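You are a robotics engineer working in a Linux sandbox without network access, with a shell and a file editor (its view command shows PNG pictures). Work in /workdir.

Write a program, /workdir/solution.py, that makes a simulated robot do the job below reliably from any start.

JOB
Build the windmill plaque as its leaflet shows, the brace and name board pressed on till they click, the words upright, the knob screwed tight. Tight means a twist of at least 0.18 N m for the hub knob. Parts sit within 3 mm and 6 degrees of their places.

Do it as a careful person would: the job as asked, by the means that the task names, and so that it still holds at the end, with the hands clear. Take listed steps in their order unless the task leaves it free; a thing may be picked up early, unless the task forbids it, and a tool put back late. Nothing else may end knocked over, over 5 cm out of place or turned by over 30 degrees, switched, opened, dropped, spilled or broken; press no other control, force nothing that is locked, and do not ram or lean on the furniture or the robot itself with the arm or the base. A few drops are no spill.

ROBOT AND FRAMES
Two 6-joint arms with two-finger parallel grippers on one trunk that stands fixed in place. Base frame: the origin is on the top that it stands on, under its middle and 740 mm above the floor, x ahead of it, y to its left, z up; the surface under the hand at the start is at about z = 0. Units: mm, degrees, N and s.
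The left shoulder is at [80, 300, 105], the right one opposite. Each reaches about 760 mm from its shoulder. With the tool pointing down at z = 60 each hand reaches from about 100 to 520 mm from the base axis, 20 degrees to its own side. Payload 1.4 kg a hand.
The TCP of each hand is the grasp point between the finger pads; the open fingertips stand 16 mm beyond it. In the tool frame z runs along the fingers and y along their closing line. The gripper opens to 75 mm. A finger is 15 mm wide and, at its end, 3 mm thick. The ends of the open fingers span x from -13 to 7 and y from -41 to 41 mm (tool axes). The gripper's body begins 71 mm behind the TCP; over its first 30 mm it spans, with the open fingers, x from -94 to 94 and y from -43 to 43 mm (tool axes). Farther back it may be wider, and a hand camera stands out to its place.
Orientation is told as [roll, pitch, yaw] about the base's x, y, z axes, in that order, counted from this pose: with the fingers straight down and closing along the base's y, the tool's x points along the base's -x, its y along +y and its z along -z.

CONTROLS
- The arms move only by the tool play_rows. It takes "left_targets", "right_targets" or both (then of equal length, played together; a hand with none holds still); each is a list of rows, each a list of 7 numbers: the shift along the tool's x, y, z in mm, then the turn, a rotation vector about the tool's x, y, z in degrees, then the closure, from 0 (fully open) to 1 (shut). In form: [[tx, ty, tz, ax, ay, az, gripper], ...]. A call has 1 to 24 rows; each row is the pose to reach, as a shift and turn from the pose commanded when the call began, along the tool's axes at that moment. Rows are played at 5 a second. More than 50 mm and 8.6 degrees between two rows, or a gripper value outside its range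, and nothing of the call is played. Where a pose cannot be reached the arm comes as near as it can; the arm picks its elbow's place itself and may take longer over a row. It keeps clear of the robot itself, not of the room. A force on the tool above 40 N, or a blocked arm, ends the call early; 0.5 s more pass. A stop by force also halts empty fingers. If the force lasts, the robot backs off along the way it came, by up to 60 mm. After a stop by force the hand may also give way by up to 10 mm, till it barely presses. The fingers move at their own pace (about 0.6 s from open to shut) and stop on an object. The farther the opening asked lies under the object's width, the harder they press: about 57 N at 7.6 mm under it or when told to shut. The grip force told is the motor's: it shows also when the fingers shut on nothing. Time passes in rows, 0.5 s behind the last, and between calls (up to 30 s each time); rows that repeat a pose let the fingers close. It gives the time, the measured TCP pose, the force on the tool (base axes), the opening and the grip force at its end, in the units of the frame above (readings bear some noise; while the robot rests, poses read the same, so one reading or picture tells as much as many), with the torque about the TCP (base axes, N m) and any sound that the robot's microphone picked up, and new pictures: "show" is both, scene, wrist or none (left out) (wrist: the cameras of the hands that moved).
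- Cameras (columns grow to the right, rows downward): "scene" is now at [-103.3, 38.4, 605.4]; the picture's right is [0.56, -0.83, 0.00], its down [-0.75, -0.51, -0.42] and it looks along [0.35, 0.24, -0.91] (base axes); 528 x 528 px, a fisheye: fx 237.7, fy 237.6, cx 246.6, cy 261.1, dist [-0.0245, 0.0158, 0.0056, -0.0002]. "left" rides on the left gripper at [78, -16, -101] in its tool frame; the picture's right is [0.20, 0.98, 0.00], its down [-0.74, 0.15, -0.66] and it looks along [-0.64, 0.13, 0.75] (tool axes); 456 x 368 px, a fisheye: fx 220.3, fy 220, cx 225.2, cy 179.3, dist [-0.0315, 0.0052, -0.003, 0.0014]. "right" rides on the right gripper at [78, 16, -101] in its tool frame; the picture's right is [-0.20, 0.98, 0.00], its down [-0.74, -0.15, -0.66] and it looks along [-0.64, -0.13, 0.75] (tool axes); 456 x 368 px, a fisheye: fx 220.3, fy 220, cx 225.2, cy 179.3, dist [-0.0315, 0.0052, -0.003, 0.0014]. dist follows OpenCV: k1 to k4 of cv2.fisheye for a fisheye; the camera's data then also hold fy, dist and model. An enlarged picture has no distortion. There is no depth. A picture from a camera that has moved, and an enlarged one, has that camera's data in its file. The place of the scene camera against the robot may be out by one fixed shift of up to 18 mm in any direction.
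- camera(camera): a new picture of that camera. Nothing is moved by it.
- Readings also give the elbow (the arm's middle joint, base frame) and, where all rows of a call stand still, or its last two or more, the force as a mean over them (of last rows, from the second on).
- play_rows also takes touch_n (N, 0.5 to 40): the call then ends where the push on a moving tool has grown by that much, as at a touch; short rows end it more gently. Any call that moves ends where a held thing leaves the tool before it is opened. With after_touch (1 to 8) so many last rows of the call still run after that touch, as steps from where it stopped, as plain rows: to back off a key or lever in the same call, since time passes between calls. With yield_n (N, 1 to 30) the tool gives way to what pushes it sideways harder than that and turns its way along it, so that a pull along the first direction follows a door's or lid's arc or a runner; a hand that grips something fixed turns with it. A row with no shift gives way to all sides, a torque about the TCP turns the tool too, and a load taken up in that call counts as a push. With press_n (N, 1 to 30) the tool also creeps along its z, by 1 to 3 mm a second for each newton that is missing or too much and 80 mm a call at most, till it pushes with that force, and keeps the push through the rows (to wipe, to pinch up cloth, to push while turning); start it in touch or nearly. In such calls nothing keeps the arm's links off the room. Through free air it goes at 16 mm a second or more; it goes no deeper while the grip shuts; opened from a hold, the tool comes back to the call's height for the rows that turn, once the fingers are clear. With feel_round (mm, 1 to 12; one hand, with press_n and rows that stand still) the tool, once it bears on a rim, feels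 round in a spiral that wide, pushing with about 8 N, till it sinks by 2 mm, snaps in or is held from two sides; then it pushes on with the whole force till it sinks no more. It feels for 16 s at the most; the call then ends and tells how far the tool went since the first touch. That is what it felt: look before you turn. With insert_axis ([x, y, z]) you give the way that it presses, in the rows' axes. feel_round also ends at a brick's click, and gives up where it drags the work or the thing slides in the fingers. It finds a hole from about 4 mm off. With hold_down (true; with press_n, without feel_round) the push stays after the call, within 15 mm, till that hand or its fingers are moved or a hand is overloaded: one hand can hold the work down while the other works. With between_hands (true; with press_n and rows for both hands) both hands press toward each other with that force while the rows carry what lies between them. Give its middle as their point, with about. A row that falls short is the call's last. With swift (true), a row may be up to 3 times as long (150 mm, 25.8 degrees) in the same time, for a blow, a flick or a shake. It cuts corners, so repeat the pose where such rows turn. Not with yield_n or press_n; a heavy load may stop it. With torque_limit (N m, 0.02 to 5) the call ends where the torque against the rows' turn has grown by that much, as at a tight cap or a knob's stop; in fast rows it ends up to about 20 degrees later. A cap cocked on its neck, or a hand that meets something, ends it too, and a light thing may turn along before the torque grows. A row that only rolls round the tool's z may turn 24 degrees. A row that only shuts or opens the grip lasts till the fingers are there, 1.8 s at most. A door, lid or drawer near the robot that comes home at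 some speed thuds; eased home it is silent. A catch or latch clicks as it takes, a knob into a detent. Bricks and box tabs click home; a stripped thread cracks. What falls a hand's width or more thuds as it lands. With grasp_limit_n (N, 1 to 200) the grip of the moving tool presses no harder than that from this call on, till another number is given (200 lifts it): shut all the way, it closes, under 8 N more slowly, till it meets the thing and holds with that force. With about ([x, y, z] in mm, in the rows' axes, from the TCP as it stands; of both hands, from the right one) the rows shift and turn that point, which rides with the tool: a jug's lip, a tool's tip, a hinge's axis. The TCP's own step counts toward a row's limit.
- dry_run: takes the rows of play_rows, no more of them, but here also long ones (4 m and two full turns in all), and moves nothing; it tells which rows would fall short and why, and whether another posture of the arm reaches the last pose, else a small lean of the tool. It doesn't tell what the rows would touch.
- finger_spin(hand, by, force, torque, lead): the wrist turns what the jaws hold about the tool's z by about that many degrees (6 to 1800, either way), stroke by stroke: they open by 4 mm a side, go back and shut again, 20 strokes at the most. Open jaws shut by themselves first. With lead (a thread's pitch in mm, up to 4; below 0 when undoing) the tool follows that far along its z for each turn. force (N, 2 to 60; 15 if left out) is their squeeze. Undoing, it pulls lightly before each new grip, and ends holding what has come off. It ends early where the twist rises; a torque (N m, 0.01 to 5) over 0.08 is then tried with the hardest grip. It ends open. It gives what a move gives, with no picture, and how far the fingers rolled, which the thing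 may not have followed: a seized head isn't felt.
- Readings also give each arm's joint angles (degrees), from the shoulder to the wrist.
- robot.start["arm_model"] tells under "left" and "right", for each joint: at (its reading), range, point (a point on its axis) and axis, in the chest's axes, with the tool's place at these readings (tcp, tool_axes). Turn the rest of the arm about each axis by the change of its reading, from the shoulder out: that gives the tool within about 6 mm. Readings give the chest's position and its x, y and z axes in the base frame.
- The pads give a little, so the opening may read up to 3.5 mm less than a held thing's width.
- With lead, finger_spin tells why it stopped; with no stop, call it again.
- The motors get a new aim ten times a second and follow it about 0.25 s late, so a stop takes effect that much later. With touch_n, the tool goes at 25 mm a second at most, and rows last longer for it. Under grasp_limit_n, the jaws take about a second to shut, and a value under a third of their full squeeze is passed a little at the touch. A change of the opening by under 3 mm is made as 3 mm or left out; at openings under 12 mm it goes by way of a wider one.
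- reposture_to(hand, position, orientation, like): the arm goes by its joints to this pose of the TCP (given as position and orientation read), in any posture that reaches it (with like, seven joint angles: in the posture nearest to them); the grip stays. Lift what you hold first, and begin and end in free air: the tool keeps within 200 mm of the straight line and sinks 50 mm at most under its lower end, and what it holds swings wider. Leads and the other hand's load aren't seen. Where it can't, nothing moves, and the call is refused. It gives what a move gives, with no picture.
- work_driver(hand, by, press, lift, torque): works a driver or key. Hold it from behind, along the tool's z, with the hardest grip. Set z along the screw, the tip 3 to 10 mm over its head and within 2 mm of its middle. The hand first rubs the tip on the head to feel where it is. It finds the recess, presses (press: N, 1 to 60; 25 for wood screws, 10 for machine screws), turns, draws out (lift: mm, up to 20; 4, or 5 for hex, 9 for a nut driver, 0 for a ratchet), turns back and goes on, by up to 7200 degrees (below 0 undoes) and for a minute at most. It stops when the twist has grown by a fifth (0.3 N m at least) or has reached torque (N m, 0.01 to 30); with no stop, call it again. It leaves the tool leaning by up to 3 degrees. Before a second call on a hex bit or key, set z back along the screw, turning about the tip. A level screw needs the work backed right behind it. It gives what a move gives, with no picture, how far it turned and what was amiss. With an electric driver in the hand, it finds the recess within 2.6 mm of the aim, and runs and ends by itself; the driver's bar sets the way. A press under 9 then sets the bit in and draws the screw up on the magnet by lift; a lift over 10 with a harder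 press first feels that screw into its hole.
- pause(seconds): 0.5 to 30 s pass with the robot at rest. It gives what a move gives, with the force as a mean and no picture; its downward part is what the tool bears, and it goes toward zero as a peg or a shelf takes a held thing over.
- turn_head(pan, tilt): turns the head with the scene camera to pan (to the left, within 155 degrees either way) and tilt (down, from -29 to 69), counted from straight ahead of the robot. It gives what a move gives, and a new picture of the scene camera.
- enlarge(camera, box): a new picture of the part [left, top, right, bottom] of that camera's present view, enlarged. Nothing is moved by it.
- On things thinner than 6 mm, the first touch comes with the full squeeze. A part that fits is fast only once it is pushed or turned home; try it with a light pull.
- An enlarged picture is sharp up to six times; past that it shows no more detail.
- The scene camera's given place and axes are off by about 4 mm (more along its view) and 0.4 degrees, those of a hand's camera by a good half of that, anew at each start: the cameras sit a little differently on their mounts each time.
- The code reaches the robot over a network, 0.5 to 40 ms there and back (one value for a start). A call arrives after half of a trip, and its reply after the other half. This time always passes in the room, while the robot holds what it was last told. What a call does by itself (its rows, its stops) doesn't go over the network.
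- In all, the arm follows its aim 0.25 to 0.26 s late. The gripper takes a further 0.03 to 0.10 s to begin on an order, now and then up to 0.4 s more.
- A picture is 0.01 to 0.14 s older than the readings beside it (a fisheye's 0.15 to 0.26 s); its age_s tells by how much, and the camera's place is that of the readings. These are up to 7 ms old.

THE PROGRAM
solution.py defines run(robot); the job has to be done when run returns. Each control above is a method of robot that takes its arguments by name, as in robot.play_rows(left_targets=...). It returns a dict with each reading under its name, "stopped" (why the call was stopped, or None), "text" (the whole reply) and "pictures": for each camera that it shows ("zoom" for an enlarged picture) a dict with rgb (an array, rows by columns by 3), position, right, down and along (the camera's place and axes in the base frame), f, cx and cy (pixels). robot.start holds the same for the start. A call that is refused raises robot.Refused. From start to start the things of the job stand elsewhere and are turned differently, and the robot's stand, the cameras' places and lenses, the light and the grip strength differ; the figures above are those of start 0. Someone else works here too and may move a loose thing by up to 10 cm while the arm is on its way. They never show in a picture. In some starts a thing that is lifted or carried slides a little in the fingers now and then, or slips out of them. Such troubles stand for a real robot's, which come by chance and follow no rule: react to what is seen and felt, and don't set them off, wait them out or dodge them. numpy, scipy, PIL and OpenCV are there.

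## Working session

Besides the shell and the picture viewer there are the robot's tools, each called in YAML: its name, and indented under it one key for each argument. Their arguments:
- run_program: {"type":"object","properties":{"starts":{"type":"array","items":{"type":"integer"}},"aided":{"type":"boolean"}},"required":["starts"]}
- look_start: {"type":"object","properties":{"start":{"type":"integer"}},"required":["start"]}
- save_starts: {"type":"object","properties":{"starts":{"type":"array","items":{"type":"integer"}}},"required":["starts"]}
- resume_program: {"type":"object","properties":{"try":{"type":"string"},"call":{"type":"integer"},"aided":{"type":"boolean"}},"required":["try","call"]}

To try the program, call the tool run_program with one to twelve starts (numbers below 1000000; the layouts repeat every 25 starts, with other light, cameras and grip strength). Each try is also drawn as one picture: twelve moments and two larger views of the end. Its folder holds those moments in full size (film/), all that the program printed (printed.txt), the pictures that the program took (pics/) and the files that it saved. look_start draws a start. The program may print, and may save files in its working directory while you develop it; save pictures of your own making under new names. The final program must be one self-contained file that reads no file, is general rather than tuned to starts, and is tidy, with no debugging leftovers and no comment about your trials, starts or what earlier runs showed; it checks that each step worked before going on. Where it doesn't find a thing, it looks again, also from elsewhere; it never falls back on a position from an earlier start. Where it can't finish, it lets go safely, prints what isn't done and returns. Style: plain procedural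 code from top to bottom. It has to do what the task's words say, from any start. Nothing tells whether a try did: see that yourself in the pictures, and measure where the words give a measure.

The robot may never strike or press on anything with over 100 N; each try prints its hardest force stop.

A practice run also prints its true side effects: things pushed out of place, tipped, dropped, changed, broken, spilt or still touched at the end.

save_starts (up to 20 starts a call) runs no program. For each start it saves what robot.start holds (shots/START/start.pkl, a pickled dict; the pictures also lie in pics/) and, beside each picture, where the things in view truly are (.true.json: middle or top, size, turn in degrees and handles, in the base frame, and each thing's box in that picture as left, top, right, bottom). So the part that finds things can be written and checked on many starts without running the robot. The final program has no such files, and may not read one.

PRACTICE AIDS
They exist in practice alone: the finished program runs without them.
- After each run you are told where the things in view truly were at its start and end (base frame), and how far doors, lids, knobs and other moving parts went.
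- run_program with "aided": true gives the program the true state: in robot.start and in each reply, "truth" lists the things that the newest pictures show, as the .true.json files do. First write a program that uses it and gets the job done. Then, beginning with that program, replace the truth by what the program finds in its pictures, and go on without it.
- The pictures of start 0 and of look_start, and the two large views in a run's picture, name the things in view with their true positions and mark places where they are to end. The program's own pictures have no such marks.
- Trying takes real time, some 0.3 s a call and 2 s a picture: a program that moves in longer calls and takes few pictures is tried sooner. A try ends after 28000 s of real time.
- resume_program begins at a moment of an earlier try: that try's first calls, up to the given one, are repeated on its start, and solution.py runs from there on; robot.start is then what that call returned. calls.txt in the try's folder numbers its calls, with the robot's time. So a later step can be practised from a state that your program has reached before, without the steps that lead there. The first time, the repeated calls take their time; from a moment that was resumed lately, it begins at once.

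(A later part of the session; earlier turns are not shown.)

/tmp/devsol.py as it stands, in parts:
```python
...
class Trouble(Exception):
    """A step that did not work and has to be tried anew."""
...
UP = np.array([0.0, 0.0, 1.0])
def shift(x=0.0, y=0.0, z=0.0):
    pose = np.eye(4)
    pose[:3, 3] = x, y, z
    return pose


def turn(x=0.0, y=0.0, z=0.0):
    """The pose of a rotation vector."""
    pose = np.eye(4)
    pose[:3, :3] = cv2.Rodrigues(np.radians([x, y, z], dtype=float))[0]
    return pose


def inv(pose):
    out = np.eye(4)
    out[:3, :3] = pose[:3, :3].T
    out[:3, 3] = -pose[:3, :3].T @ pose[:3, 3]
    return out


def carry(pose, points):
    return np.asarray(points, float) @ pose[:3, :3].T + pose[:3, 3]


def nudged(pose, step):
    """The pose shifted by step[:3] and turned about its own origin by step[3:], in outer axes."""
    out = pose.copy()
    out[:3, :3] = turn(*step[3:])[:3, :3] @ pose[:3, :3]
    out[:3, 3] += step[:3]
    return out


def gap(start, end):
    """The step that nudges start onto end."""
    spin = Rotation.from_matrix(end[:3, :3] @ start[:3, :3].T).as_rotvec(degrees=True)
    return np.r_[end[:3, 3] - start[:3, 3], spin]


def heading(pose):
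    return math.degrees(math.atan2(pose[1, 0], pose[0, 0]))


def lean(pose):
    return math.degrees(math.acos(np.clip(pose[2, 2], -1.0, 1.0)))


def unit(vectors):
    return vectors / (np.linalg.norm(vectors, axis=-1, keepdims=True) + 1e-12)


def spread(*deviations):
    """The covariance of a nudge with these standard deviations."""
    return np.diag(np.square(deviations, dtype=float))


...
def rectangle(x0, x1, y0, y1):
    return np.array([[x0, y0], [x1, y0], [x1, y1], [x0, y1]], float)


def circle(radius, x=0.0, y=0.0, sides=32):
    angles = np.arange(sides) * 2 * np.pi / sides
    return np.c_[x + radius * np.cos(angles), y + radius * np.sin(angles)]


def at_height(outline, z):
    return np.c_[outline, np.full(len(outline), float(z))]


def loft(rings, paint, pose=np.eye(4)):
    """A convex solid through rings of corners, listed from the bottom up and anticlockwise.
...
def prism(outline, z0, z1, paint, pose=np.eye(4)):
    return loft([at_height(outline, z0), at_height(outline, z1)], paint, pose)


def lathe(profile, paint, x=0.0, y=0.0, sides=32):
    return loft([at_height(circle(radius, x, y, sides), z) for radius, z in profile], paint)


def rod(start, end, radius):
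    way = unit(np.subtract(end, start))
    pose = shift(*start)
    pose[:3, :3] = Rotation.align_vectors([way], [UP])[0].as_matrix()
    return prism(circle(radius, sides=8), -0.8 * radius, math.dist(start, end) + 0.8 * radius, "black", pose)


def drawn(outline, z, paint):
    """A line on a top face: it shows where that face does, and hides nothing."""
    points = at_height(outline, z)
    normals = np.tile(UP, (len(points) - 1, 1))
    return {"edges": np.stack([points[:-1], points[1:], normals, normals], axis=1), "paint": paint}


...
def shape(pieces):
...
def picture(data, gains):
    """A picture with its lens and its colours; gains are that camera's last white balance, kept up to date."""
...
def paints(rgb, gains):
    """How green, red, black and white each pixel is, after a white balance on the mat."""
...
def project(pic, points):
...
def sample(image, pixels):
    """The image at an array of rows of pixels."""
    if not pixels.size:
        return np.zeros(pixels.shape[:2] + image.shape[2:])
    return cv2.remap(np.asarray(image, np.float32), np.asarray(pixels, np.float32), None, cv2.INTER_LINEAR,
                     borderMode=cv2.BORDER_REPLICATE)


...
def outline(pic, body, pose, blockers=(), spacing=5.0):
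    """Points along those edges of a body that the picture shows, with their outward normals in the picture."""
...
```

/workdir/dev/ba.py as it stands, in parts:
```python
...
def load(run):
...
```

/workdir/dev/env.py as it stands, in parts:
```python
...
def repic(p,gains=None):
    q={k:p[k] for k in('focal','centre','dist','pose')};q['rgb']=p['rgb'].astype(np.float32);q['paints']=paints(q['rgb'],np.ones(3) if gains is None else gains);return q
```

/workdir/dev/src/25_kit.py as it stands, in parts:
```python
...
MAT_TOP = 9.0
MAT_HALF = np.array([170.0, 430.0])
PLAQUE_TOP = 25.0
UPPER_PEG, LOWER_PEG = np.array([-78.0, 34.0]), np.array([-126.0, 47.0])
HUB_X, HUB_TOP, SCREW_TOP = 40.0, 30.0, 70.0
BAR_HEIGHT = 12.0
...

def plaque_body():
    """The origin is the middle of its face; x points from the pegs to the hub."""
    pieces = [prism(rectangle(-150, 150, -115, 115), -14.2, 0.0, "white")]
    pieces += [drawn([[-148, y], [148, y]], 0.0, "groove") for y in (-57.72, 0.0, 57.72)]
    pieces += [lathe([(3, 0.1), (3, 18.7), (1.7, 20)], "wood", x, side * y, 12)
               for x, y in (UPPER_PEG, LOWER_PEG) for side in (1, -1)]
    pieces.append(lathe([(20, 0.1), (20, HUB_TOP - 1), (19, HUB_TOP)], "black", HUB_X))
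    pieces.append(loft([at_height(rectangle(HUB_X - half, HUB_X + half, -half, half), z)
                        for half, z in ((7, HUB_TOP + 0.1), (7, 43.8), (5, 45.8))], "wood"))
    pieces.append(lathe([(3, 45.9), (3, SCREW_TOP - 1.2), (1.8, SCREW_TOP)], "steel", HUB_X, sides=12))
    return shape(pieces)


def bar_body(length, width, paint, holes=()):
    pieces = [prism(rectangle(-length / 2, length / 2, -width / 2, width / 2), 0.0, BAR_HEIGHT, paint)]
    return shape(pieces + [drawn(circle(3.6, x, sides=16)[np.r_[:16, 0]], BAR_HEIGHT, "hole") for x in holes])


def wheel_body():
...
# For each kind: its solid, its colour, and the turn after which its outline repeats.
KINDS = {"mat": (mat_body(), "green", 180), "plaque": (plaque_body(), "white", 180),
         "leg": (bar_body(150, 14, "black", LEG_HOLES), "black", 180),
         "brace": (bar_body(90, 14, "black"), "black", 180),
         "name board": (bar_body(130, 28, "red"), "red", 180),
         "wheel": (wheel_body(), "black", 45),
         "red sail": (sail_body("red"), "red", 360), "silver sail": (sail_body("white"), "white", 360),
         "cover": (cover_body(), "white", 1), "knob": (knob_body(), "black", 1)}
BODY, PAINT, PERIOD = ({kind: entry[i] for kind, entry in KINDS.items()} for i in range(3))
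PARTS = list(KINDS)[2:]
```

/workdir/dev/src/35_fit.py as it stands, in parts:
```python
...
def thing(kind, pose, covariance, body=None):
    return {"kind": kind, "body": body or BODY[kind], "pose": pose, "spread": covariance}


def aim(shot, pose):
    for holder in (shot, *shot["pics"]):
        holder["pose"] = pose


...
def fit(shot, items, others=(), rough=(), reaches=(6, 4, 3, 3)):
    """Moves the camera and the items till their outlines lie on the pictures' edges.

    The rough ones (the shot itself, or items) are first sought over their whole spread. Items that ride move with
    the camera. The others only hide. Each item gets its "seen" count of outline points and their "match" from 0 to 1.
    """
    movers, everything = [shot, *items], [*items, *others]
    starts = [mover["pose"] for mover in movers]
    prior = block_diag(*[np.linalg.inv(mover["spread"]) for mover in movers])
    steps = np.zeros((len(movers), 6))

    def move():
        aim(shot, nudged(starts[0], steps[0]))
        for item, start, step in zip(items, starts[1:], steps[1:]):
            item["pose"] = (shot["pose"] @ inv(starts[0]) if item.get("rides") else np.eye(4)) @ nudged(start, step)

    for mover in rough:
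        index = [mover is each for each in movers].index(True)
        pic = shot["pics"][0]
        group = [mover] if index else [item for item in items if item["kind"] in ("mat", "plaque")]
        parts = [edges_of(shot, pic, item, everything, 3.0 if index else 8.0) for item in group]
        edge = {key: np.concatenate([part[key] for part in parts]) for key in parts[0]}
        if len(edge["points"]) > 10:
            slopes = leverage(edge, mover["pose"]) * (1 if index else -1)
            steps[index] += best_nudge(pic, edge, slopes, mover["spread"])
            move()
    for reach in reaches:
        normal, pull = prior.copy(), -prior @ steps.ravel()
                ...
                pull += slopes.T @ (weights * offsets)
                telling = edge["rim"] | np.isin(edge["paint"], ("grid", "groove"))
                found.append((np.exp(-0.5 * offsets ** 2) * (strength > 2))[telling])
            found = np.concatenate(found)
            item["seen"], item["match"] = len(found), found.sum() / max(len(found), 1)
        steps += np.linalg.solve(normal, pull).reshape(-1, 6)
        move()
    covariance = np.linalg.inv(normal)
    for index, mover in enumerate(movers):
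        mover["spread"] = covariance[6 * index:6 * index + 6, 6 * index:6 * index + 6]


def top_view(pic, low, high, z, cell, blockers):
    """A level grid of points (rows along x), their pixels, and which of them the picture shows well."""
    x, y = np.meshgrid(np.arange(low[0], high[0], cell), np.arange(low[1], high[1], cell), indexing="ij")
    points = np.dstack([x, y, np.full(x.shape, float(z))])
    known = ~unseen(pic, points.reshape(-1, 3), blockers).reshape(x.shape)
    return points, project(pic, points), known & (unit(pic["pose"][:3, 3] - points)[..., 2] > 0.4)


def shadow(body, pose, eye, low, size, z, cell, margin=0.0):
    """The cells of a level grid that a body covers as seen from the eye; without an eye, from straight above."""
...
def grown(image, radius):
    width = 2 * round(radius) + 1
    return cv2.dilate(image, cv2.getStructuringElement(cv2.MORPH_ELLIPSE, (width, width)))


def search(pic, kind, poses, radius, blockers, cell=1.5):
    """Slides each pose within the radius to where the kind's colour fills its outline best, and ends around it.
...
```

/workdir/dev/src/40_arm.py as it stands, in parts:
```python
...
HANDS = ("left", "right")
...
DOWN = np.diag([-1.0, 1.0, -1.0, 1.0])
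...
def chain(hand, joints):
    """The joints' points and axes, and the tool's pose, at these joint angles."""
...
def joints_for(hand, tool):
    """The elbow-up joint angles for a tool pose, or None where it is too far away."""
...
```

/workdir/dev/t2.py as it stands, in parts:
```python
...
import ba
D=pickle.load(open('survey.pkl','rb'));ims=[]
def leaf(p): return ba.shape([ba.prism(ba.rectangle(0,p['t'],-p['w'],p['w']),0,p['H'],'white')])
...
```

View /workdir/pics/m.png

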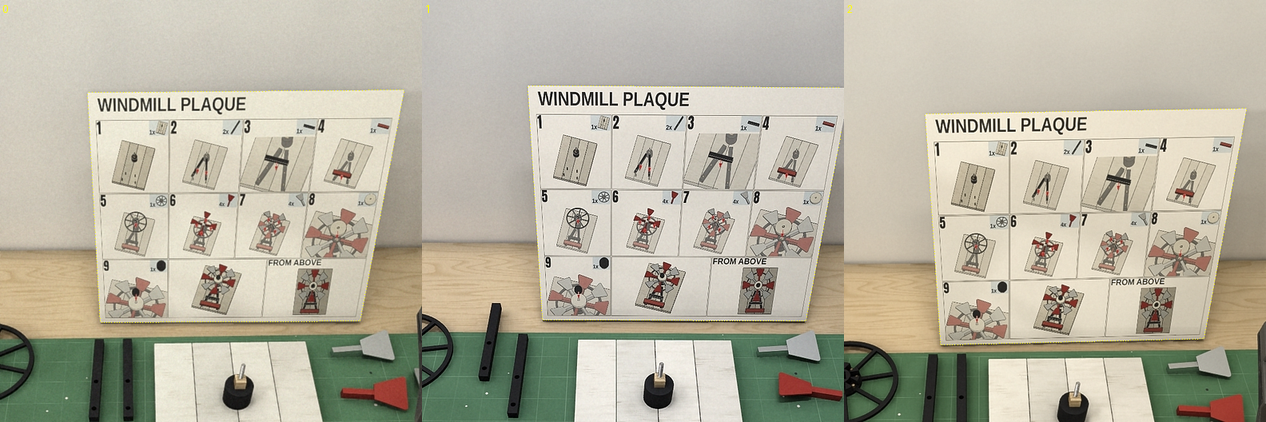

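```bash
cd /workdir/dev
python3 - <<'E'
s=open('src/25_kit.py').read()
s=s.replace('''def plaque_body():
    """The origin is the middle of its face; x points from the pegs to the hub."""
    pieces = [prism(rectangle(-150, 150, -115, 115), -14.2, 0.0, "white")]
    pieces += [drawn([[-148, y], [148, y]], 0.0, "groove") for y in (-57.72, 0.0, 57.72)]
    pieces += [lathe([(3, 0.1), (3, 18.7), (1.7, 20)], "wood", x, side * y, 12)
               for x, y in (UPPER_PEG, LOWER_PEG) for side in (1, -1)]
''','''def leaflet_body():
    return shape([prism(rectangle(0, 4, -212, 212), 0.0, 303.0, "white", turn(y=29.4))])


def fittings():
    """The pegs, the hub, its square post and its screw."""
    pieces = [lathe([(3, 0.1), (3, PEG_TOP - 1.3), (1.7, PEG_TOP)], "wood", x, side * y, 12)
              for x, y in (UPPER_PEG, LOWER_PEG) for side in (1, -1)]
''')
s=s.replace('''"steel", HUB_X, sides=12))
    return shape(pieces)
''','''"steel", HUB_X, sides=12))
    return pieces


def plaque_body():
    """The origin is the middle of its face; x points from the pegs to the hub."""
    grooves = [drawn([[-148, y], [148, y]], 0.0, "groove") for y in (-57.72, 0.0, 57.72)]
    return shape([prism(rectangle(-150, 150, -115, 115), -14.0, 0.0, "white"), *grooves, *fittings()])
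''')
s=s.replace("HUB_X, HUB_TOP, SCREW_TOP = 40.0, 30.0, 70.0","PEG_TOP = 20.0\nHUB_X, HUB_TOP, SCREW_TOP = 40.0, 30.0, 70.0")
s=s.replace('''"plaque": (plaque_body(), "white", 180),
''','''"plaque": (plaque_body(), "white", 180),
         "leaflet": (leaflet_body(), "white", 360),
''').replace("PARTS = list(KINDS)[2:]","PARTS = list(KINDS)[3:]\nFITTINGS = shape(fittings())")
open('src/25_kit.py','w').write(s)
E
cat >> src/40_arm.py <<'E'
# An arm's error: six joint offsets, the shift and the tilt of its base, and a nudge that holds only near one pose.
ERROR_SIZES = np.array([2.2] * 6 + [12.0, 12.0, 1.5, 0.15, 0.15] + [1.2] * 3 + [0.3] * 3)
LOCAL = slice(11, 17)


def base_error(error):
    return shift(*error[6:9]) @ turn(*error[9:11])


def tool_at(arm, joints, error=None):
    """Where the tool truly is at these joint readings."""
    error = arm["error"] if error is None else error
    return nudged(base_error(error) @ chain(arm["hand"], joints + error[:6])[2], error[LOCAL])


def readings_for(arm, tool):
    """The joint readings at which the tool truly has this pose, or None."""
    error = arm["error"]
    joints = joints_for(arm["hand"], inv(base_error(error)) @ nudged(tool, -error[LOCAL]))
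    return None if joints is None else joints - error[:6]


def told_tool(reading, hand):
    pose = shift(*reading[hand + "_position"])
    pose[:3, :3] = Rotation.from_euler("xyz", reading[hand + "_orientation"], degrees=True).as_matrix()
    return pose @ DOWN


def joints_now(cell, hand):
    joints = joints_for(hand, told_tool(cell["reading"], hand))
    return np.delete(np.array(cell["reading"][hand + "_joint angles"], float), 2) if joints is None else joints


def tool_now(cell, hand):
    return tool_at(cell["arms"][hand], joints_now(cell, hand))


def width_now(cell, hand):
    return cell["reading"][hand + "_width"]


# A finger's cross sections in the tool's axes: z, the span in x, and the thickness.
FINGER = [(-52.0, -51.7, 5.6, 23.9), (-13.0, -29.2, 5.3, 7.7), (16.0, -8.3, 4.5, 2.9)]
FINGERTIP = np.array([-1.9, 0.0, 16.0])
FULL_OPENING = 75.0


def finger_pieces(width, sections):
    pieces = []
    for side in (1, -1):
        rings = [at_height(rectangle(x0, x1, *sorted([side * (width / 2 + 0.36), side * (width / 2 + thickness)])), z)
                 for z, x0, x1, thickness in sections]
        pieces += [loft(pair, "black") for pair in zip(rings, rings[1:])]
    return pieces


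def fingers_body(width):
    """The fingers, with only those edges that show as their outline."""
    pieces = finger_pieces(width, FINGER)
    for piece in pieces:
        piece["edges"] = piece["edges"][piece["edges"][:, :2, 2].max(axis=1) > FINGER[0][0]]
    body = shape(pieces)
    body["sharp"][:] = False
    return body


def gripper_body(width):
    return shape([*finger_pieces(width, [(-75.0, -60.0, 8.0, 26.0), *FINGER]),
                  prism(rectangle(-95, 20, -50, 50), -200.0, -64.0, "black")])


def gripper_points(width):
    """Points all over the lower side of the hand, in the tool's axes."""
    z = np.array([16, 11, 5, -3, -13, -26, -39, -52.0])
    x0, x1, thickness = (np.interp(z, *np.array(FINGER).T[[0, i]]) for i in (1, 2, 3))
    fingers = [np.c_[x0 + share * (x1 - x0), side * (width / 2 + outer * thickness), z]
               for share in (0, 0.25, 0.5, 0.75, 1) for side in (1, -1) for outer in (0, 1)]
    body = itertools.product(np.linspace(-94, 94, 9), (-43, -15, 15, 43), (-71, -120))
    return np.vstack([*fingers, list(body), at_height(circle(50, -44, sides=8), -200)])


def stand_pieces():
    """The arms' feet and the pole of the scene camera."""
    pieces = [lathe([(44, 0), (44, 55)], "black", 8, sides=12), rod([8, 0, 50], [-120, 0, 500], 24)]
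    for y in (300, -300):
        pieces += [prism(rectangle(25, 95, y - 100, y + 100), 0.0, 8.0, "black"),
                   lathe([(48, 0), (48, 140)], "black", 62, y, 12)]
    return pieces


def arm_pieces(cell, hand):
    arm = cell["arms"][hand]
    points, _, tool = chain(hand, joints_now(cell, hand) + arm["error"][:6])
    points, tool = carry(base_error(arm["error"]), points), base_error(arm["error"]) @ tool
    crook = points[2] + 60 * unit(np.cross(points[3] - points[2], np.cross(UP, points[3] - points[0])))
    return [rod(points[1], points[2], 45), rod(points[2], crook, 50), rod(crook, points[3], 45),
            rod(points[3], points[4], 45), rod(points[4], carry(tool, [-44, 0, -100]), 45),
            prism(rectangle(-95, 100, -62, 62), -125.0, -50.0, "black", tool),
            *[prism(rectangle(-45, 6, y - 15, y + 15), -50.0, 16.0, "black", tool)
              for y in np.array([1, -1]) * (width_now(cell, hand) / 2 + 10)]]


E
cat > src/50_look.py <<'E'
# ---------------------------------------------------------------- looking

FIXED = spread(*[1e-3] * 6)
LYING = spread(0.7, 0.7, 0.05, 0.02, 0.02, 0.2)


def act(cell, control, **arguments):
    reply = getattr(cell["robot"], control)(**arguments)
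    record(control, arguments, reply)  # dbg
    if "left_position" in reply:
        cell["reading"] = reply
    return reply


def snap(cell, camera):
    return picture(act(cell, "camera", camera=camera)["pictures"][camera], cell["gains"][camera])


def close_up(cell, camera, pic, points, least=45):
    """An enlarged picture of the part of the camera's picture where these points lie."""
    pixels = project(pic, points)
    size = np.array(pic["rgb"].shape[1::-1])
    half = int(np.clip(np.ptp(pixels, axis=0).max() / 2 + 12, least, 125))
    middle = np.clip((pixels.min(axis=0) + pixels.max(axis=0)) / 2, half, size - half).astype(int)
    reply = act(cell, "enlarge", camera=camera, box=[*(middle - half).tolist(), *(middle + half).tolist()])
    return {**picture(reply["pictures"]["zoom"], cell["gains"][camera].copy()), "pose": pic["pose"]}


def corners_of(item):
    return carry(item["pose"], np.vstack(item["body"]["corners"]))


def level(pose, z):
    return shift(*pose[:2, 3], z) @ turn(z=heading(pose))


def ground(cell, points):
    """The height of the table, the mat or the plaque under these points."""
    on_mat = (np.abs(carry(inv(cell["mat"]["pose"]), points)[..., :2]) < MAT_HALF).all(axis=-1)
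    on_plaque = (np.abs(carry(inv(cell["plaque"]["pose"]), points)[..., :2]) < [150, 115]).all(axis=-1)
    return np.where(on_plaque, PLAQUE_TOP, MAT_TOP * on_mat)


def set_plaque(cell, pose):
    """Notes where the plaque lies, with all that is mounted on it."""
    cell["plaque"].update(pose=level(pose, PLAQUE_TOP), spread=LYING)
    for part in cell["mounted"]:
        part["pose"] = cell["plaque"]["pose"] @ part["seat"]


def robot_blockers(cell, hands):
    pieces = stand_pieces() + [piece for hand in hands for piece in arm_pieces(cell, hand)]
    return [(shape(pieces), np.eye(4), 14.0)]


def sure(item, least=0.55):
    return item["seen"] > 15 and item["match"] > least


def register(cell, shot, loose_camera):
    """Places the camera on the mat and the plaque; where the plaque is not found at its place, it is sought anew."""
    others = cell["mounted"] + cell["loose"]
    best = None
    for doubt, plaque_spread in ((1, LYING), (9, LYING), (1, spread(35, 35, 0.05, 0.02, 0.02, 8))):
        trial = {**shot, "pics": [dict(shot["pics"][0])], "spread": doubt * shot["spread"]}
        mat, plaque = dict(cell["mat"]), {**cell["plaque"], "spread": plaque_spread}
        if plaque_spread is LYING:
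            fit(trial, [mat, plaque], others, [trial] * loose_camera)
        else:
            fit(trial, [mat], [plaque, *others], [trial])
            fit(trial, [mat, plaque], cell["loose"], [plaque, plaque, plaque])
            fit(trial, [mat, plaque], cell["loose"], [plaque])
        doubts = [item["seen"] * max(0.0, least - item["match"]) for item, least in ((mat, 0.35), (plaque, 0.55))]
        score = mat["seen"] * mat["match"] + plaque["seen"] * plaque["match"]
        note("register", doubt, [(i["seen"], round(i["match"], 2)) for i in (mat, plaque)])  # dbg
        if best is None or score > 1.2 * best[0] + 10:
            best = score, trial["pose"], plaque["pose"], sum(doubts)
        if best[3] < 8:
            break
    return best[1:]


def wrist_shot(cell, hand, focus=None):
    """Takes a picture with the hand's camera, and an enlarged one of the focus points."""
    arm, joints = cell["arms"][hand], joints_now(cell, hand)
    moved = gap(arm["looked from"], tool_at(arm, joints))
    kept = np.ones(len(ERROR_SIZES))
    kept[LOCAL] = 0.97 * math.exp(-(np.linalg.norm(moved[:3]) + 3 * np.linalg.norm(moved[3:])) / 200)
    arm["error"] = kept * arm["error"]
    arm["spread"] = np.outer(kept, kept) * arm["spread"] + np.diag((1.0003 - kept ** 2) * ERROR_SIZES ** 2)
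    tool = tool_at(arm, joints)
    camera = tool @ arm["mount"]
    slopes = np.array([gap(camera, tool_at(arm, joints, arm["error"] + step) @ arm["mount"])
                       for step in 0.01 * np.eye(len(ERROR_SIZES))]).T / 0.01
    pics = [{**snap(cell, hand), "pose": camera}]
    if focus is not None:
        pics.append(close_up(cell, hand, pics[0], focus))
    return {"pics": pics, "pose": camera, "spread": slopes @ arm["spread"] @ slopes.T, "slopes": slopes, "hand": hand}


def blockers_at(cell, hand, camera):
    arm = cell["arms"][hand]
    tool = camera @ inv(arm["mount"])
    blockers = [(gripper_body(width_now(cell, hand)), tool, 1.2), *robot_blockers(cell, set(HANDS) - {hand})]
    return blockers + ([(arm["load"]["body"], tool @ arm["grip"], 3.0)] if arm["load"] else [])


def place_camera(cell, shot):
    """Finds where the hand's camera truly is, and lets the arm's error follow."""
    keep("place_camera", cell, shot)  # dbg
    hand = shot["hand"]
    arm = cell["arms"][hand]
    expected, doubt = shot["pose"], shot["spread"]
    shot["blockers"] = blockers_at(cell, hand, expected)
    camera, plaque_pose, misfit = register(cell, shot, 2 if np.trace(doubt[3:, 3:]) > 2 else 1)
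    if misfit > 25:
        raise Trouble("the mat and the plaque are not where they were")
    set_plaque(cell, plaque_pose)
    aim(shot, camera)
    shot["blockers"] = blockers_at(cell, hand, camera)
    shot["prior"] = expected
    fit(shot, [dict(cell["mat"]), cell["plaque"]], cell["mounted"] + cell["loose"], reaches=(4, 3, 3))
    set_plaque(cell, cell["plaque"]["pose"])
    shot["spread"] = shot["spread"] + spread(0.1, 0.1, 0.1, 0.03, 0.03, 0.03)
    gain = arm["spread"] @ shot["slopes"].T @ np.linalg.inv(doubt)
    for _ in range(3):
        arm["error"] = arm["error"] + gain @ gap(tool_now(cell, hand) @ arm["mount"], shot["pose"])
    arm["spread"] = arm["spread"] - gain @ (0.98 * doubt - 0.98 * shot["spread"]) @ gain.T
    arm["looked from"] = tool_now(cell, hand)
    note("camera", hand, gap(expected, shot["pose"]), "plaque", cell["plaque"]["seen"], cell["plaque"]["match"])  # dbg


def look(cell, hand, focus=None):
    shot = wrist_shot(cell, hand, focus)
    place_camera(cell, shot)
    return shot


def find_fingers(cell, shot):
    """Finds how the camera sits on the hand, from the outline of the fingers."""
    hand = shot["hand"]
    arm = cell["arms"][hand]
    view = {"pics": [dict(pic) for pic in shot["pics"]], "spread": arm["mount spread"], "blockers": []}
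    aim(view, arm["mount"])
    fingers = thing("plaque", np.eye(4), FIXED, fingers_body(width_now(cell, hand)))
    fit(view, [fingers], rough=[view])
    note("fingers", hand, fingers["match"], gap(arm["mount"], view["pose"]))  # dbg
    if not sure(fingers, 0.45):
        raise Trouble(f"the {hand} camera does not show the fingers")
    arm["mount"], arm["mount spread"] = view["pose"], view["spread"] + spread(0.3, 0.3, 0.3, 0.03, 0.03, 0.03)


E
python3 - <<'E'
s=open('src/35_fit.py').read()
s=s.replace('''    starts = [mover["pose"] for mover in movers]
    prior = block_diag(*[np.linalg.inv(mover["spread"]) for mover in movers])
    steps = np.zeros((len(movers), 6))
''','''    starts = [mover.get("prior", mover["pose"]) for mover in movers]
    prior = block_diag(*[np.linalg.inv(mover["spread"]) for mover in movers])
    steps = np.array([gap(start, mover["pose"]) for start, mover in zip(starts, movers)])
    first_view = shot["pose"]
''').replace("shot[\"pose\"] @ inv(starts[0]) if","shot[\"pose\"] @ inv(first_view) if")
s=s.replace('''    for index, mover in enumerate(movers):
        mover["spread"]''','''    for index, mover in enumerate(movers):
        mover.pop("prior", None)
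        mover["spread"]''')
s=s.replace('''[item for item in items if item["kind"] in ("mat", "plaque")]''','''[item for item in items if not item.get("rides")]''')
open('src/35_fit.py','w').write(s)
s=open('src/50_look.py').read()
s=s.replace('thing("plaque", np.eye(4), FIXED, fingers_body','thing("fingers", np.eye(4), FIXED, fingers_body')
open('src/50_look.py','w').write(s)
E
cat > src/55_find.py <<'E'
# ---------------------------------------------------------------- finding the things on the table

def surroundings(cell):
    """The corners of the part of the table that the work is kept to."""
    middle = cell["mat"]["pose"][:2, 3]
    return np.array([-70.0, middle[1] - 620]), middle + [270, 600]


def in_the_way(cell, shot, paint):
    """What hides a loose part of this colour in the shot, or cannot be told from it."""
    plaque = cell["plaque"]
    return [*shot["blockers"], (cell["leaflet"]["body"], cell["leaflet"]["pose"], 6.0),
            (plaque["body"] if paint == "white" else FITTINGS, plaque["pose"], 2.5),
            *[(part["body"], part["pose"], 2.5) for part in cell["mounted"]]]


def on_a_step(cell, item):
    corners = corners_of(item)
    return np.ptp(ground(cell, corners + 4 * unit(corners - corners.mean(axis=0)))) > 1


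def fit_lying(cell, shot, kind, pose, others):
    """A part fitted from a rough pose; over an edge of the mat it may lie askew."""
    still = {**shot, "spread": FIXED}
    part = thing(kind, level(pose, ground(cell, pose[:3, 3])), spread(2.5, 2.5, 0.3, 0.5, 0.5, 4))
    trials = [part]
    if on_a_step(cell, part):
        askew = spread(3, 3, 3, 8, 8, 4)
        trials.append({**part, "pose": shift(z=2) @ part["pose"], "spread": askew})
        if "sail" in kind:
            trials += [{**part, "pose": part["pose"] @ shift(z=8) @ turn(x=roll) @ shift(z=-10), "spread": askew}
                       for roll in (-40, -20, 20, 40)]
    for trial in trials:
        fit(still, [trial], others, [trial])
    return max(trials, key=lambda trial: trial["match"] + 0.04 * (trial is part))


def identify(cell, shot, pic, place, kinds, radius=30):
    """The part of one of these kinds that the picture shows around a place, or None."""
    blockers = in_the_way(cell, shot, PAINT[kinds[0]])
    lying = shift(*place[:2], ground(cell, place))
    guesses = []
    for kind in kinds:
        poses = [lying @ turn(z=yaw) for yaw in np.arange(0, PERIOD[kind], min(PERIOD[kind] / 9, 10) + (PERIOD[kind] == 1))]
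        score, shown, area, pose = search(pic, kind, poses, radius, blockers)[0]
        note("guess", kind, pose[:2, 3], round(score, 2), round(shown, 2))  # dbg
        if shown > 0.5 and score > 0.3 * shown:
            guesses.append((score * area, kind, pose, shown))
    others = [cell["plaque"], *cell["mounted"], *cell["loose"]]
    for _, kind, pose, shown in sorted(guesses, key=lambda guess: -guess[0])[:2]:
        part = fit_lying(cell, shot, kind, pose, others)
        part["fill"], part["shown"] = search(pic, kind, [part["pose"]], 0, blockers)[0][:2]
        note("fitted", kind, part["pose"][:3, 3], heading(part["pose"]), lean(part["pose"]), part["seen"], part["match"], part["fill"], part["shown"])  # dbg
        if sure(part, 0.5) and part["fill"] > 0.4 * part["shown"]:
            return part
    return None


def notice(cell, shot, pic):
    """Strikes off the loose parts that the picture should show but does not, and notes those that it shows anew."""
    keep("notice", cell, shot, pic)  # dbg
    view, eye = {**shot, "pics": [pic]}, pic["pose"][:3, 3]
    low, high = surroundings(cell)
    size = 3.0
    for paint in ("black", "red", "white"):
        points, pixels, known = top_view(pic, low, high, 15.0, size, in_the_way(cell, shot, paint))
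        painted = (sample(pic["paints"][paint], pixels) > 0.5) & known
        free = painted.copy()
        for part in [part for part in cell["loose"] if PAINT[part["kind"]] == paint]:
            own = shadow(part["body"], part["pose"], eye, low, known.shape, 15.0, size) > 0
            if known[own].sum() > 0.6 * own.sum() and painted[own].sum() < 0.2 * known[own].sum():
                note("gone", part["kind"], part["pose"][:3, 3])  # dbg
                strike(cell, part)
            else:
                free &= grown(own.astype(np.uint8), 3) == 0
        kinds = [kind for kind in PARTS if PAINT[kind] == paint]
        solid = cv2.morphologyEx(free.astype(np.uint8), cv2.MORPH_OPEN, np.ones((2, 2), np.uint8))
        count, blobs = cv2.connectedComponents(grown(solid, 1))
        for blob in range(1, count):
            left = (blobs == blob) & free
            while 350 < left.sum() * size ** 2 < 20000:
                middle = (points[left].min(axis=0) + points[left].max(axis=0)) / 2
                part = identify(cell, view, pic, middle, kinds, 20 + np.ptp(points[left], axis=0).max() / 4)
                if not part:
                    break
                own = shadow(part["body"], part["pose"], eye, low, known.shape, 15.0, size, 9.0) > 0
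                if (own & left).sum() * size ** 2 < 300:
                    break
                enter(cell, part)
                left &= ~own


def strike(cell, part):
    cell["loose"] = [other for other in cell["loose"] if other is not part]


def enter(cell, part):
    """Notes a loose part, in place of any that was thought to lie there."""
    for other in cell["loose"]:
        if PAINT[other["kind"]] == PAINT[part["kind"]] and math.dist(other["pose"][:2, 3], part["pose"][:2, 3]) < 22:
            strike(cell, other)
    cell["loose"].append(part)


def find_board(pic, kind, poses, radius, blockers):
    """The mat, the plaque or the leaflet, roughly."""
    score, shown, _, pose = search(pic, kind, poses, radius, blockers, 5.0)[0]
    note("board", kind, pose[:2, 3], heading(pose), score, shown)  # dbg
    if score < 0.2 * shown or shown < 0.25:
        raise Trouble(f"the {kind} is not to be seen")
    return thing(kind, pose, spread(6, 6, 0.05, 0.02, 0.02, 2.5))


def scene_shot(cell, towards):
    pan = math.degrees(math.atan2(towards[1], towards[0] + 350))
    pic = picture(act(cell, "turn_head", pan=pan, tilt=60.0)["pictures"]["scene"], cell["gains"]["scene"])
    return {"pics": [pic], "pose": pic["pose"], "blockers": robot_blockers(cell, HANDS),
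            "spread": spread(10, 10, 10, 0.4, 0.4, 0.4)}


def find_mat(cell, shot):
    """Fits the mat; that fixes the frame in which all else is placed."""
    keep("find_mat", cell, shot)  # dbg
    pic = shot["pics"][0]
    poses = [shift(330, 0, MAT_TOP) @ turn(z=yaw) for yaw in range(-30, 31, 3)]
    mat = find_board(pic, "mat", poses, 350, shot["blockers"])
    view = {**shot, "pics": [dict(pic)], "spread": spread(0.1, 0.1, 10, 0.3, 0.3, 0.01)}
    rim = thing("mat", mat["pose"], mat["spread"], {**mat["body"], "sharp": mat["body"]["paint"] != "grid"})
    fit(view, [rim], rough=[rim, view, rim])
    note("mat", rim["pose"][:2, 3], heading(rim["pose"]), rim["seen"], rim["match"])  # dbg
    if not sure(rim, 0.4):
        raise Trouble("the mat's edges are not to be seen")
    cell["mat"] = thing("mat", level(rim["pose"], MAT_TOP), FIXED)


def find_plaque(cell, shot):
    """Places the scene camera on the mat, and finds the plaque and the leaflet."""
    keep("find_plaque", cell, shot)  # dbg
    mat, wide, close = dict(cell["mat"]), *shot["pics"]
    rim = {**mat, "body": {**mat["body"], "sharp": mat["body"]["paint"] != "grid"}}
    fit(shot, [rim], rough=[shot, shot])
    leaflet = find_board(wide, "leaflet", [mat["pose"] @ shift(MAT_HALF[0] + 60, 0, -MAT_TOP)], 150, shot["blockers"])
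    poses = [level(mat["pose"], PLAQUE_TOP) @ turn(z=yaw) for yaw in range(0, 180, 4)]
    rough = find_board(wide, "plaque", poses, 200, [*shot["blockers"], (leaflet["body"], leaflet["pose"], 10.0)])
    view = {**shot, "pics": [close], "spread": FIXED}
    trials = [{**rough, "pose": rough["pose"] @ turn(z=yaw)} for yaw in (0, 180)]
    for trial in trials:
        fit(view, [trial], rough=[trial, trial])
        hub = carry(trial["pose"], at_height(circle(14, HUB_X), HUB_TOP / 2))
        trial["hub"] = sample(close["paints"]["white"], project(close, hub)[None]).mean()
    plaque = min(trials, key=lambda trial: trial["hub"])
    leaflet["spread"] = spread(10, 10, 0.05, 0.02, 0.02, 2)
    fit(view, [leaflet], rough=[leaflet, leaflet])
    plaque["spread"] = spread(2, 2, 0.05, 0.02, 0.02, 1)
    shot.update(pics=[close, wide], spread=spread(3, 3, 5, 0.3, 0.3, 0.3))
    fit(shot, [mat, plaque], reaches=(5, 4, 3, 3))
    note("plaque", plaque["pose"][:2, 3], heading(plaque["pose"]), plaque["match"], [t["hub"] for t in trials], mat["match"], "leaflet", leaflet["pose"][:2, 3], leaflet["match"])  # dbg
    if not sure(plaque, 0.3):
        raise Trouble("the plaque is not to be seen")
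    cell["plaque"], cell["leaflet"] = plaque, leaflet
    set_plaque(cell, plaque["pose"])


E
cat > src/05_dbg.py <<'E'
import pickle, copy, os, time
DBG = {"n": 0, "calls": 0, "file": None, "on": os.path.basename(os.getcwd()) != "dev", "t": 0, "truth": {}}
np.set_printoptions(suppress=True, precision=2, linewidth=200)


def note(*a):
    text = " ".join("%.2f" % x if isinstance(x, float) else str(x) for x in a)
    if DBG["on"]:
        DBG["file"] = DBG["file"] or open("log.txt", "w")
        print("[%d]" % DBG["calls"], text, file=DBG["file"], flush=True)
    elif DBG.get("say"):
        print(text)


def packed(x):
    if isinstance(x, dict):
        if "paints" in x:
            return {**{k: v for k, v in x.items() if k not in ("paints", "rgb")}, "png": cv2.imencode(".png", x["rgb"].astype(np.uint8))[1]}
        if "planes" in x:
            for k, v in BODY.items():
                if v is x: return "BODY:" + k
        return {k: packed(v) for k, v in x.items() if k not in ("robot", "pictures")}
    return type(x)(packed(v) for v in x) if isinstance(x, (list, tuple)) else x


def keep(name, *args):
    if DBG["on"]:
        os.makedirs("keep", exist_ok=True)
        DBG["n"] += 1
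        pickle.dump((packed(args), DBG["truth"]), open("keep/%04d_%04d_%s.pkl" % (DBG["calls"], DBG["n"], name), "wb"))


def record(control, arguments, reply):
    DBG["calls"] += 1
    if "truth" in reply and reply.get("pictures"): DBG["truth"] = reply["truth"]
    if DBG["on"]:
        with open("replies.pkl", "ab") as f:
            pickle.dump((DBG["calls"], control, arguments, {k: v for k, v in reply.items() if k != "pictures"}), f)


E
cat >> env.py <<'E'
def unpacked(x,gains=None):
    if isinstance(x,str) and x.startswith('BODY:'): return BODY[x[5:]]
    if isinstance(x,dict):
        if 'png' in x:
            q={k:v for k,v in x.items() if k!='png'};q['rgb']=cv2.imdecode(x['png'],1).astype(np.float32);q['paints']=paints(q['rgb'],np.array(x.get('gains',np.ones(3))));return q
        return {k:unpacked(v) for k,v in x.items()}
    return type(x)(unpacked(v) for v in x) if isinstance(x,(list,tuple)) else x
def kept(f):
    a,t=pickle.load(open(f,'rb'));return unpacked(a),t
E
cat > t3.py <<'E'
from env import *
import ba
DBG['say']='-v' in sys.argv
D=pickle.load(open('survey.pkl','rb'))
NAMES={'tower leg':'leg','tower brace':'brace','red name board':'name board','slotted wheel':'wheel','red windmill sail':'red sail','silver windmill sail':'silver sail','white hub cover':'cover','hub knob':'knob'}
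for run in [r for r in D if any(r.endswith('start'+a) for a in sys.argv[1:]) or 'all' in sys.argv]:
    S=D[run]['shots'];t0=time.time()
    cell=dict(arms={},gains={k:np.ones(3) for k in('left','right','scene')},mounted=[],loose=[],reading=S[0]['read'])
    for h in HANDS:
        s=[q for q in S if q['hand']==h][0]
        cell['arms'][h]={'hand':h,'error':np.zeros(17),'spread':np.diag(ERROR_SIZES**2),'mount':inv(told_tool(s['read'],h))@s['told'],'mount spread':spread(2.5,2.5,2.5,.25,.25,.25),'looked from':np.eye(4),'load':None}
    s=S[0];pics=[{**repic(p,cell['gains']['scene']),'pose':s['told']} for p in s['pics']]
    shot=dict(pics=[pics[0],pics[2]],pose=s['told'],blockers=robot_blockers(cell,HANDS),spread=spread(10,10,10,.4,.4,.4))
    find_mat(cell,shot);find_plaque(cell,shot)
    W=s['mat']@inv(cell['mat']['pose'])
    print(run,'frame',gap(cell['mat']['pose'],s['mat'])[[0,1,5]],'plaque',gap(W@cell['plaque']['pose'],s['plaque'])[[0,1,5]],'leaf',(inv(cell['mat']['pose'])@cell['leaflet']['pose'])[:2,3],'%.2f'%cell['leaflet']['match'],'t %.1f'%(time.time()-t0))
    for p in pics[1:4]: notice(cell,shot,{**p,'pose':shot['pose']})
    n0=len(cell['loose'])
    for s in S[1:]:
        cell['reading']=s['read'];h=s['hand']
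        snap=lambda cell,h:repic(s['pics'][0],cell['gains'][h])
        shot=wrist_shot(cell,h);p0=shot['pose']
        if cell['arms'][h]['mount spread'][0,0]>1 : find_fingers(cell,shot)
        try: place_camera(cell,shot)
        except Trouble as e: print('TROUBLE',e);continue
        notice(cell,shot,shot['pics'][0])
        if '-c' in sys.argv: print('  ',h,gap(p0,shot['pose']),gap(W@shot['pose'],s['pose']),len(cell['loose']))
    tr={}
    for s in S:
        for t in s['truth']:
            if t['name'] in NAMES: tr[(NAMES[t['name']],round(t['centre'][0]/8),round(t['centre'][1]/8))]=t
    used=set();worst=[0,0,0]
    for (k,_,_),t in tr.items():
        c=[(np.linalg.norm((W@p['pose']@shift(z=t['size'][2]/2))[:2,3]-t['centre'][:2]),i) for i,p in enumerate(cell['loose']) if p['kind']==k]
        d,i=min(c) if c else (999,-1)
        if d>15: print('   missed',k,t['centre'],t['tilt']);continue
        used.add(i);p=cell['loose'][i];dy=(heading(W@p['pose'])-t['yaw']+PERIOD[k]/2)%PERIOD[k]-PERIOD[k]/2
        if d>4 or abs(dy)>4 or abs(lean(p['pose'])-t['tilt'])>5: print('   off',k,t['centre'],'%.1f %.1f tilt %.0f/%.0f'%(d,dy,lean(p['pose']),t['tilt']))
    for i,p in enumerate(cell['loose']):
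        if i not in used: print('   false',p['kind'],(W@p['pose'])[:3,3],'%.2f %.2f %.2f'%(p['match'],p['fill'],p['shown']))
    print('   scene found',n0,'all',len(cell['loose']),'t %.1f'%(time.time()-t0))
E
export OMP_NUM_THREADS=1; python3 t3.py 2 -v -c | cut -c1-170 | grep -v guess | head -80
```

```text
board mat [ 360. -130.] 0.00 0.15465823 0.75999
mat [ 357.51 -126.38] 0.81 51 0.87
board leaflet [ 577.49 -128.14] 0.81 0.8264774 0.9861025
board plaque [ 352.51 -121.38] 0.81 0.9096774 1.0
plaque [ 349.12 -126.06] 1.12 0.91 [np.float32(0.0011397892), np.float32(0.9946627)] 0.50 leaflet [ 569.16 -129.93] 0.92
009_start2 frame [-7.51  7.56  0.19] plaque [-1.61 -0.47 -0.31] leaf [211.58  -6.53] 0.92 t 0.9
fitted red sail [ 218.2  -335.76    9.01] 158.75 0.06 16 0.91 0.6700411 0.79903924
fitted silver sail [ 493.79 -322.98    8.97] -87.04 0.03 21 0.68 0.7260733 0.9836066
fitted knob [227.07 136.24   9.  ] -0.02 0.03 17 0.94 0.54622656 1.0
fitted brace [310.49  67.98   8.97] 95.26 0.08 36 0.96 0.39829755 1.0
fitted leg [435.33  75.52   9.  ] 0.02 0.08 41 0.98 0.47074848 1.0
fitted leg [435.33  75.52   9.  ] 0.02 0.08 41 0.98 0.47074848 1.0
fitted knob [465.85 237.97   9.  ] -0.04 0.01 11 0.85 0.4200975 0.8501946
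fitted knob [467.11 238.29   8.98] 0.03 0.03 11 0.77 0.43371868 0.8501946
fitted knob [486.54 249.29   9.02] -0.05 0.02 8 0.51 0.14504096 0.55172414
fitted name board [210.94 194.92   8.99] 171.46 0.06 34 0.99 0.2698089 0.75946337
fitted brace [310.62  67.77   8.99] 95.38 0.06 32 0.97 0.38369292 1.0
fitted leg [435.5   75.62   9.  ] 0.00 0.00 0 0.00 0.4459493 1.0
fitted brace [414.5   76.17   9.  ] 0.79 0.01 4 1.00 0.54801625 1.0
fitted knob [470.75 256.67   9.  ] -0.00 0.01 12 0.45 0.6085609 1.0
fitted knob [469.64 257.58   9.  ] 0.04 0.00 12 0.67 0.6033266 1.0
fitted name board [211.42 194.88   8.99] 171.57 0.09 48 0.97 0.33382553 1.0
fitted cover [222.29 275.61   8.98] -0.06 0.03 26 0.62 0.8818932 1.0Traceback (most recent call last):
  File "/workdir/dev/t3.py", line 22, in <module>
    shot=wrist_shot(cell,h);p0=shot['pose']
  File "/tmp/devsol.py", line 867, in wrist_shot
    pics = [{**snap(cell, hand), "pose": camera}]
               ~~~~^^^^^^^^^^^^
  File "/tmp/devsol.py", line 788, in snap
    return picture(act(cell, "camera", camera=camera)["pictures"][camera], cell["gains"][camera])
                   ~~~^^^^^^^^^^^^^^^^^^^^^^^^^^^^^^^
  File "/tmp/devsol.py", line 780, in act
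    reply = getattr(cell["robot"], control)(**arguments)
                    ~~~~^^^^^^^^^
KeyError: 'robot'
```

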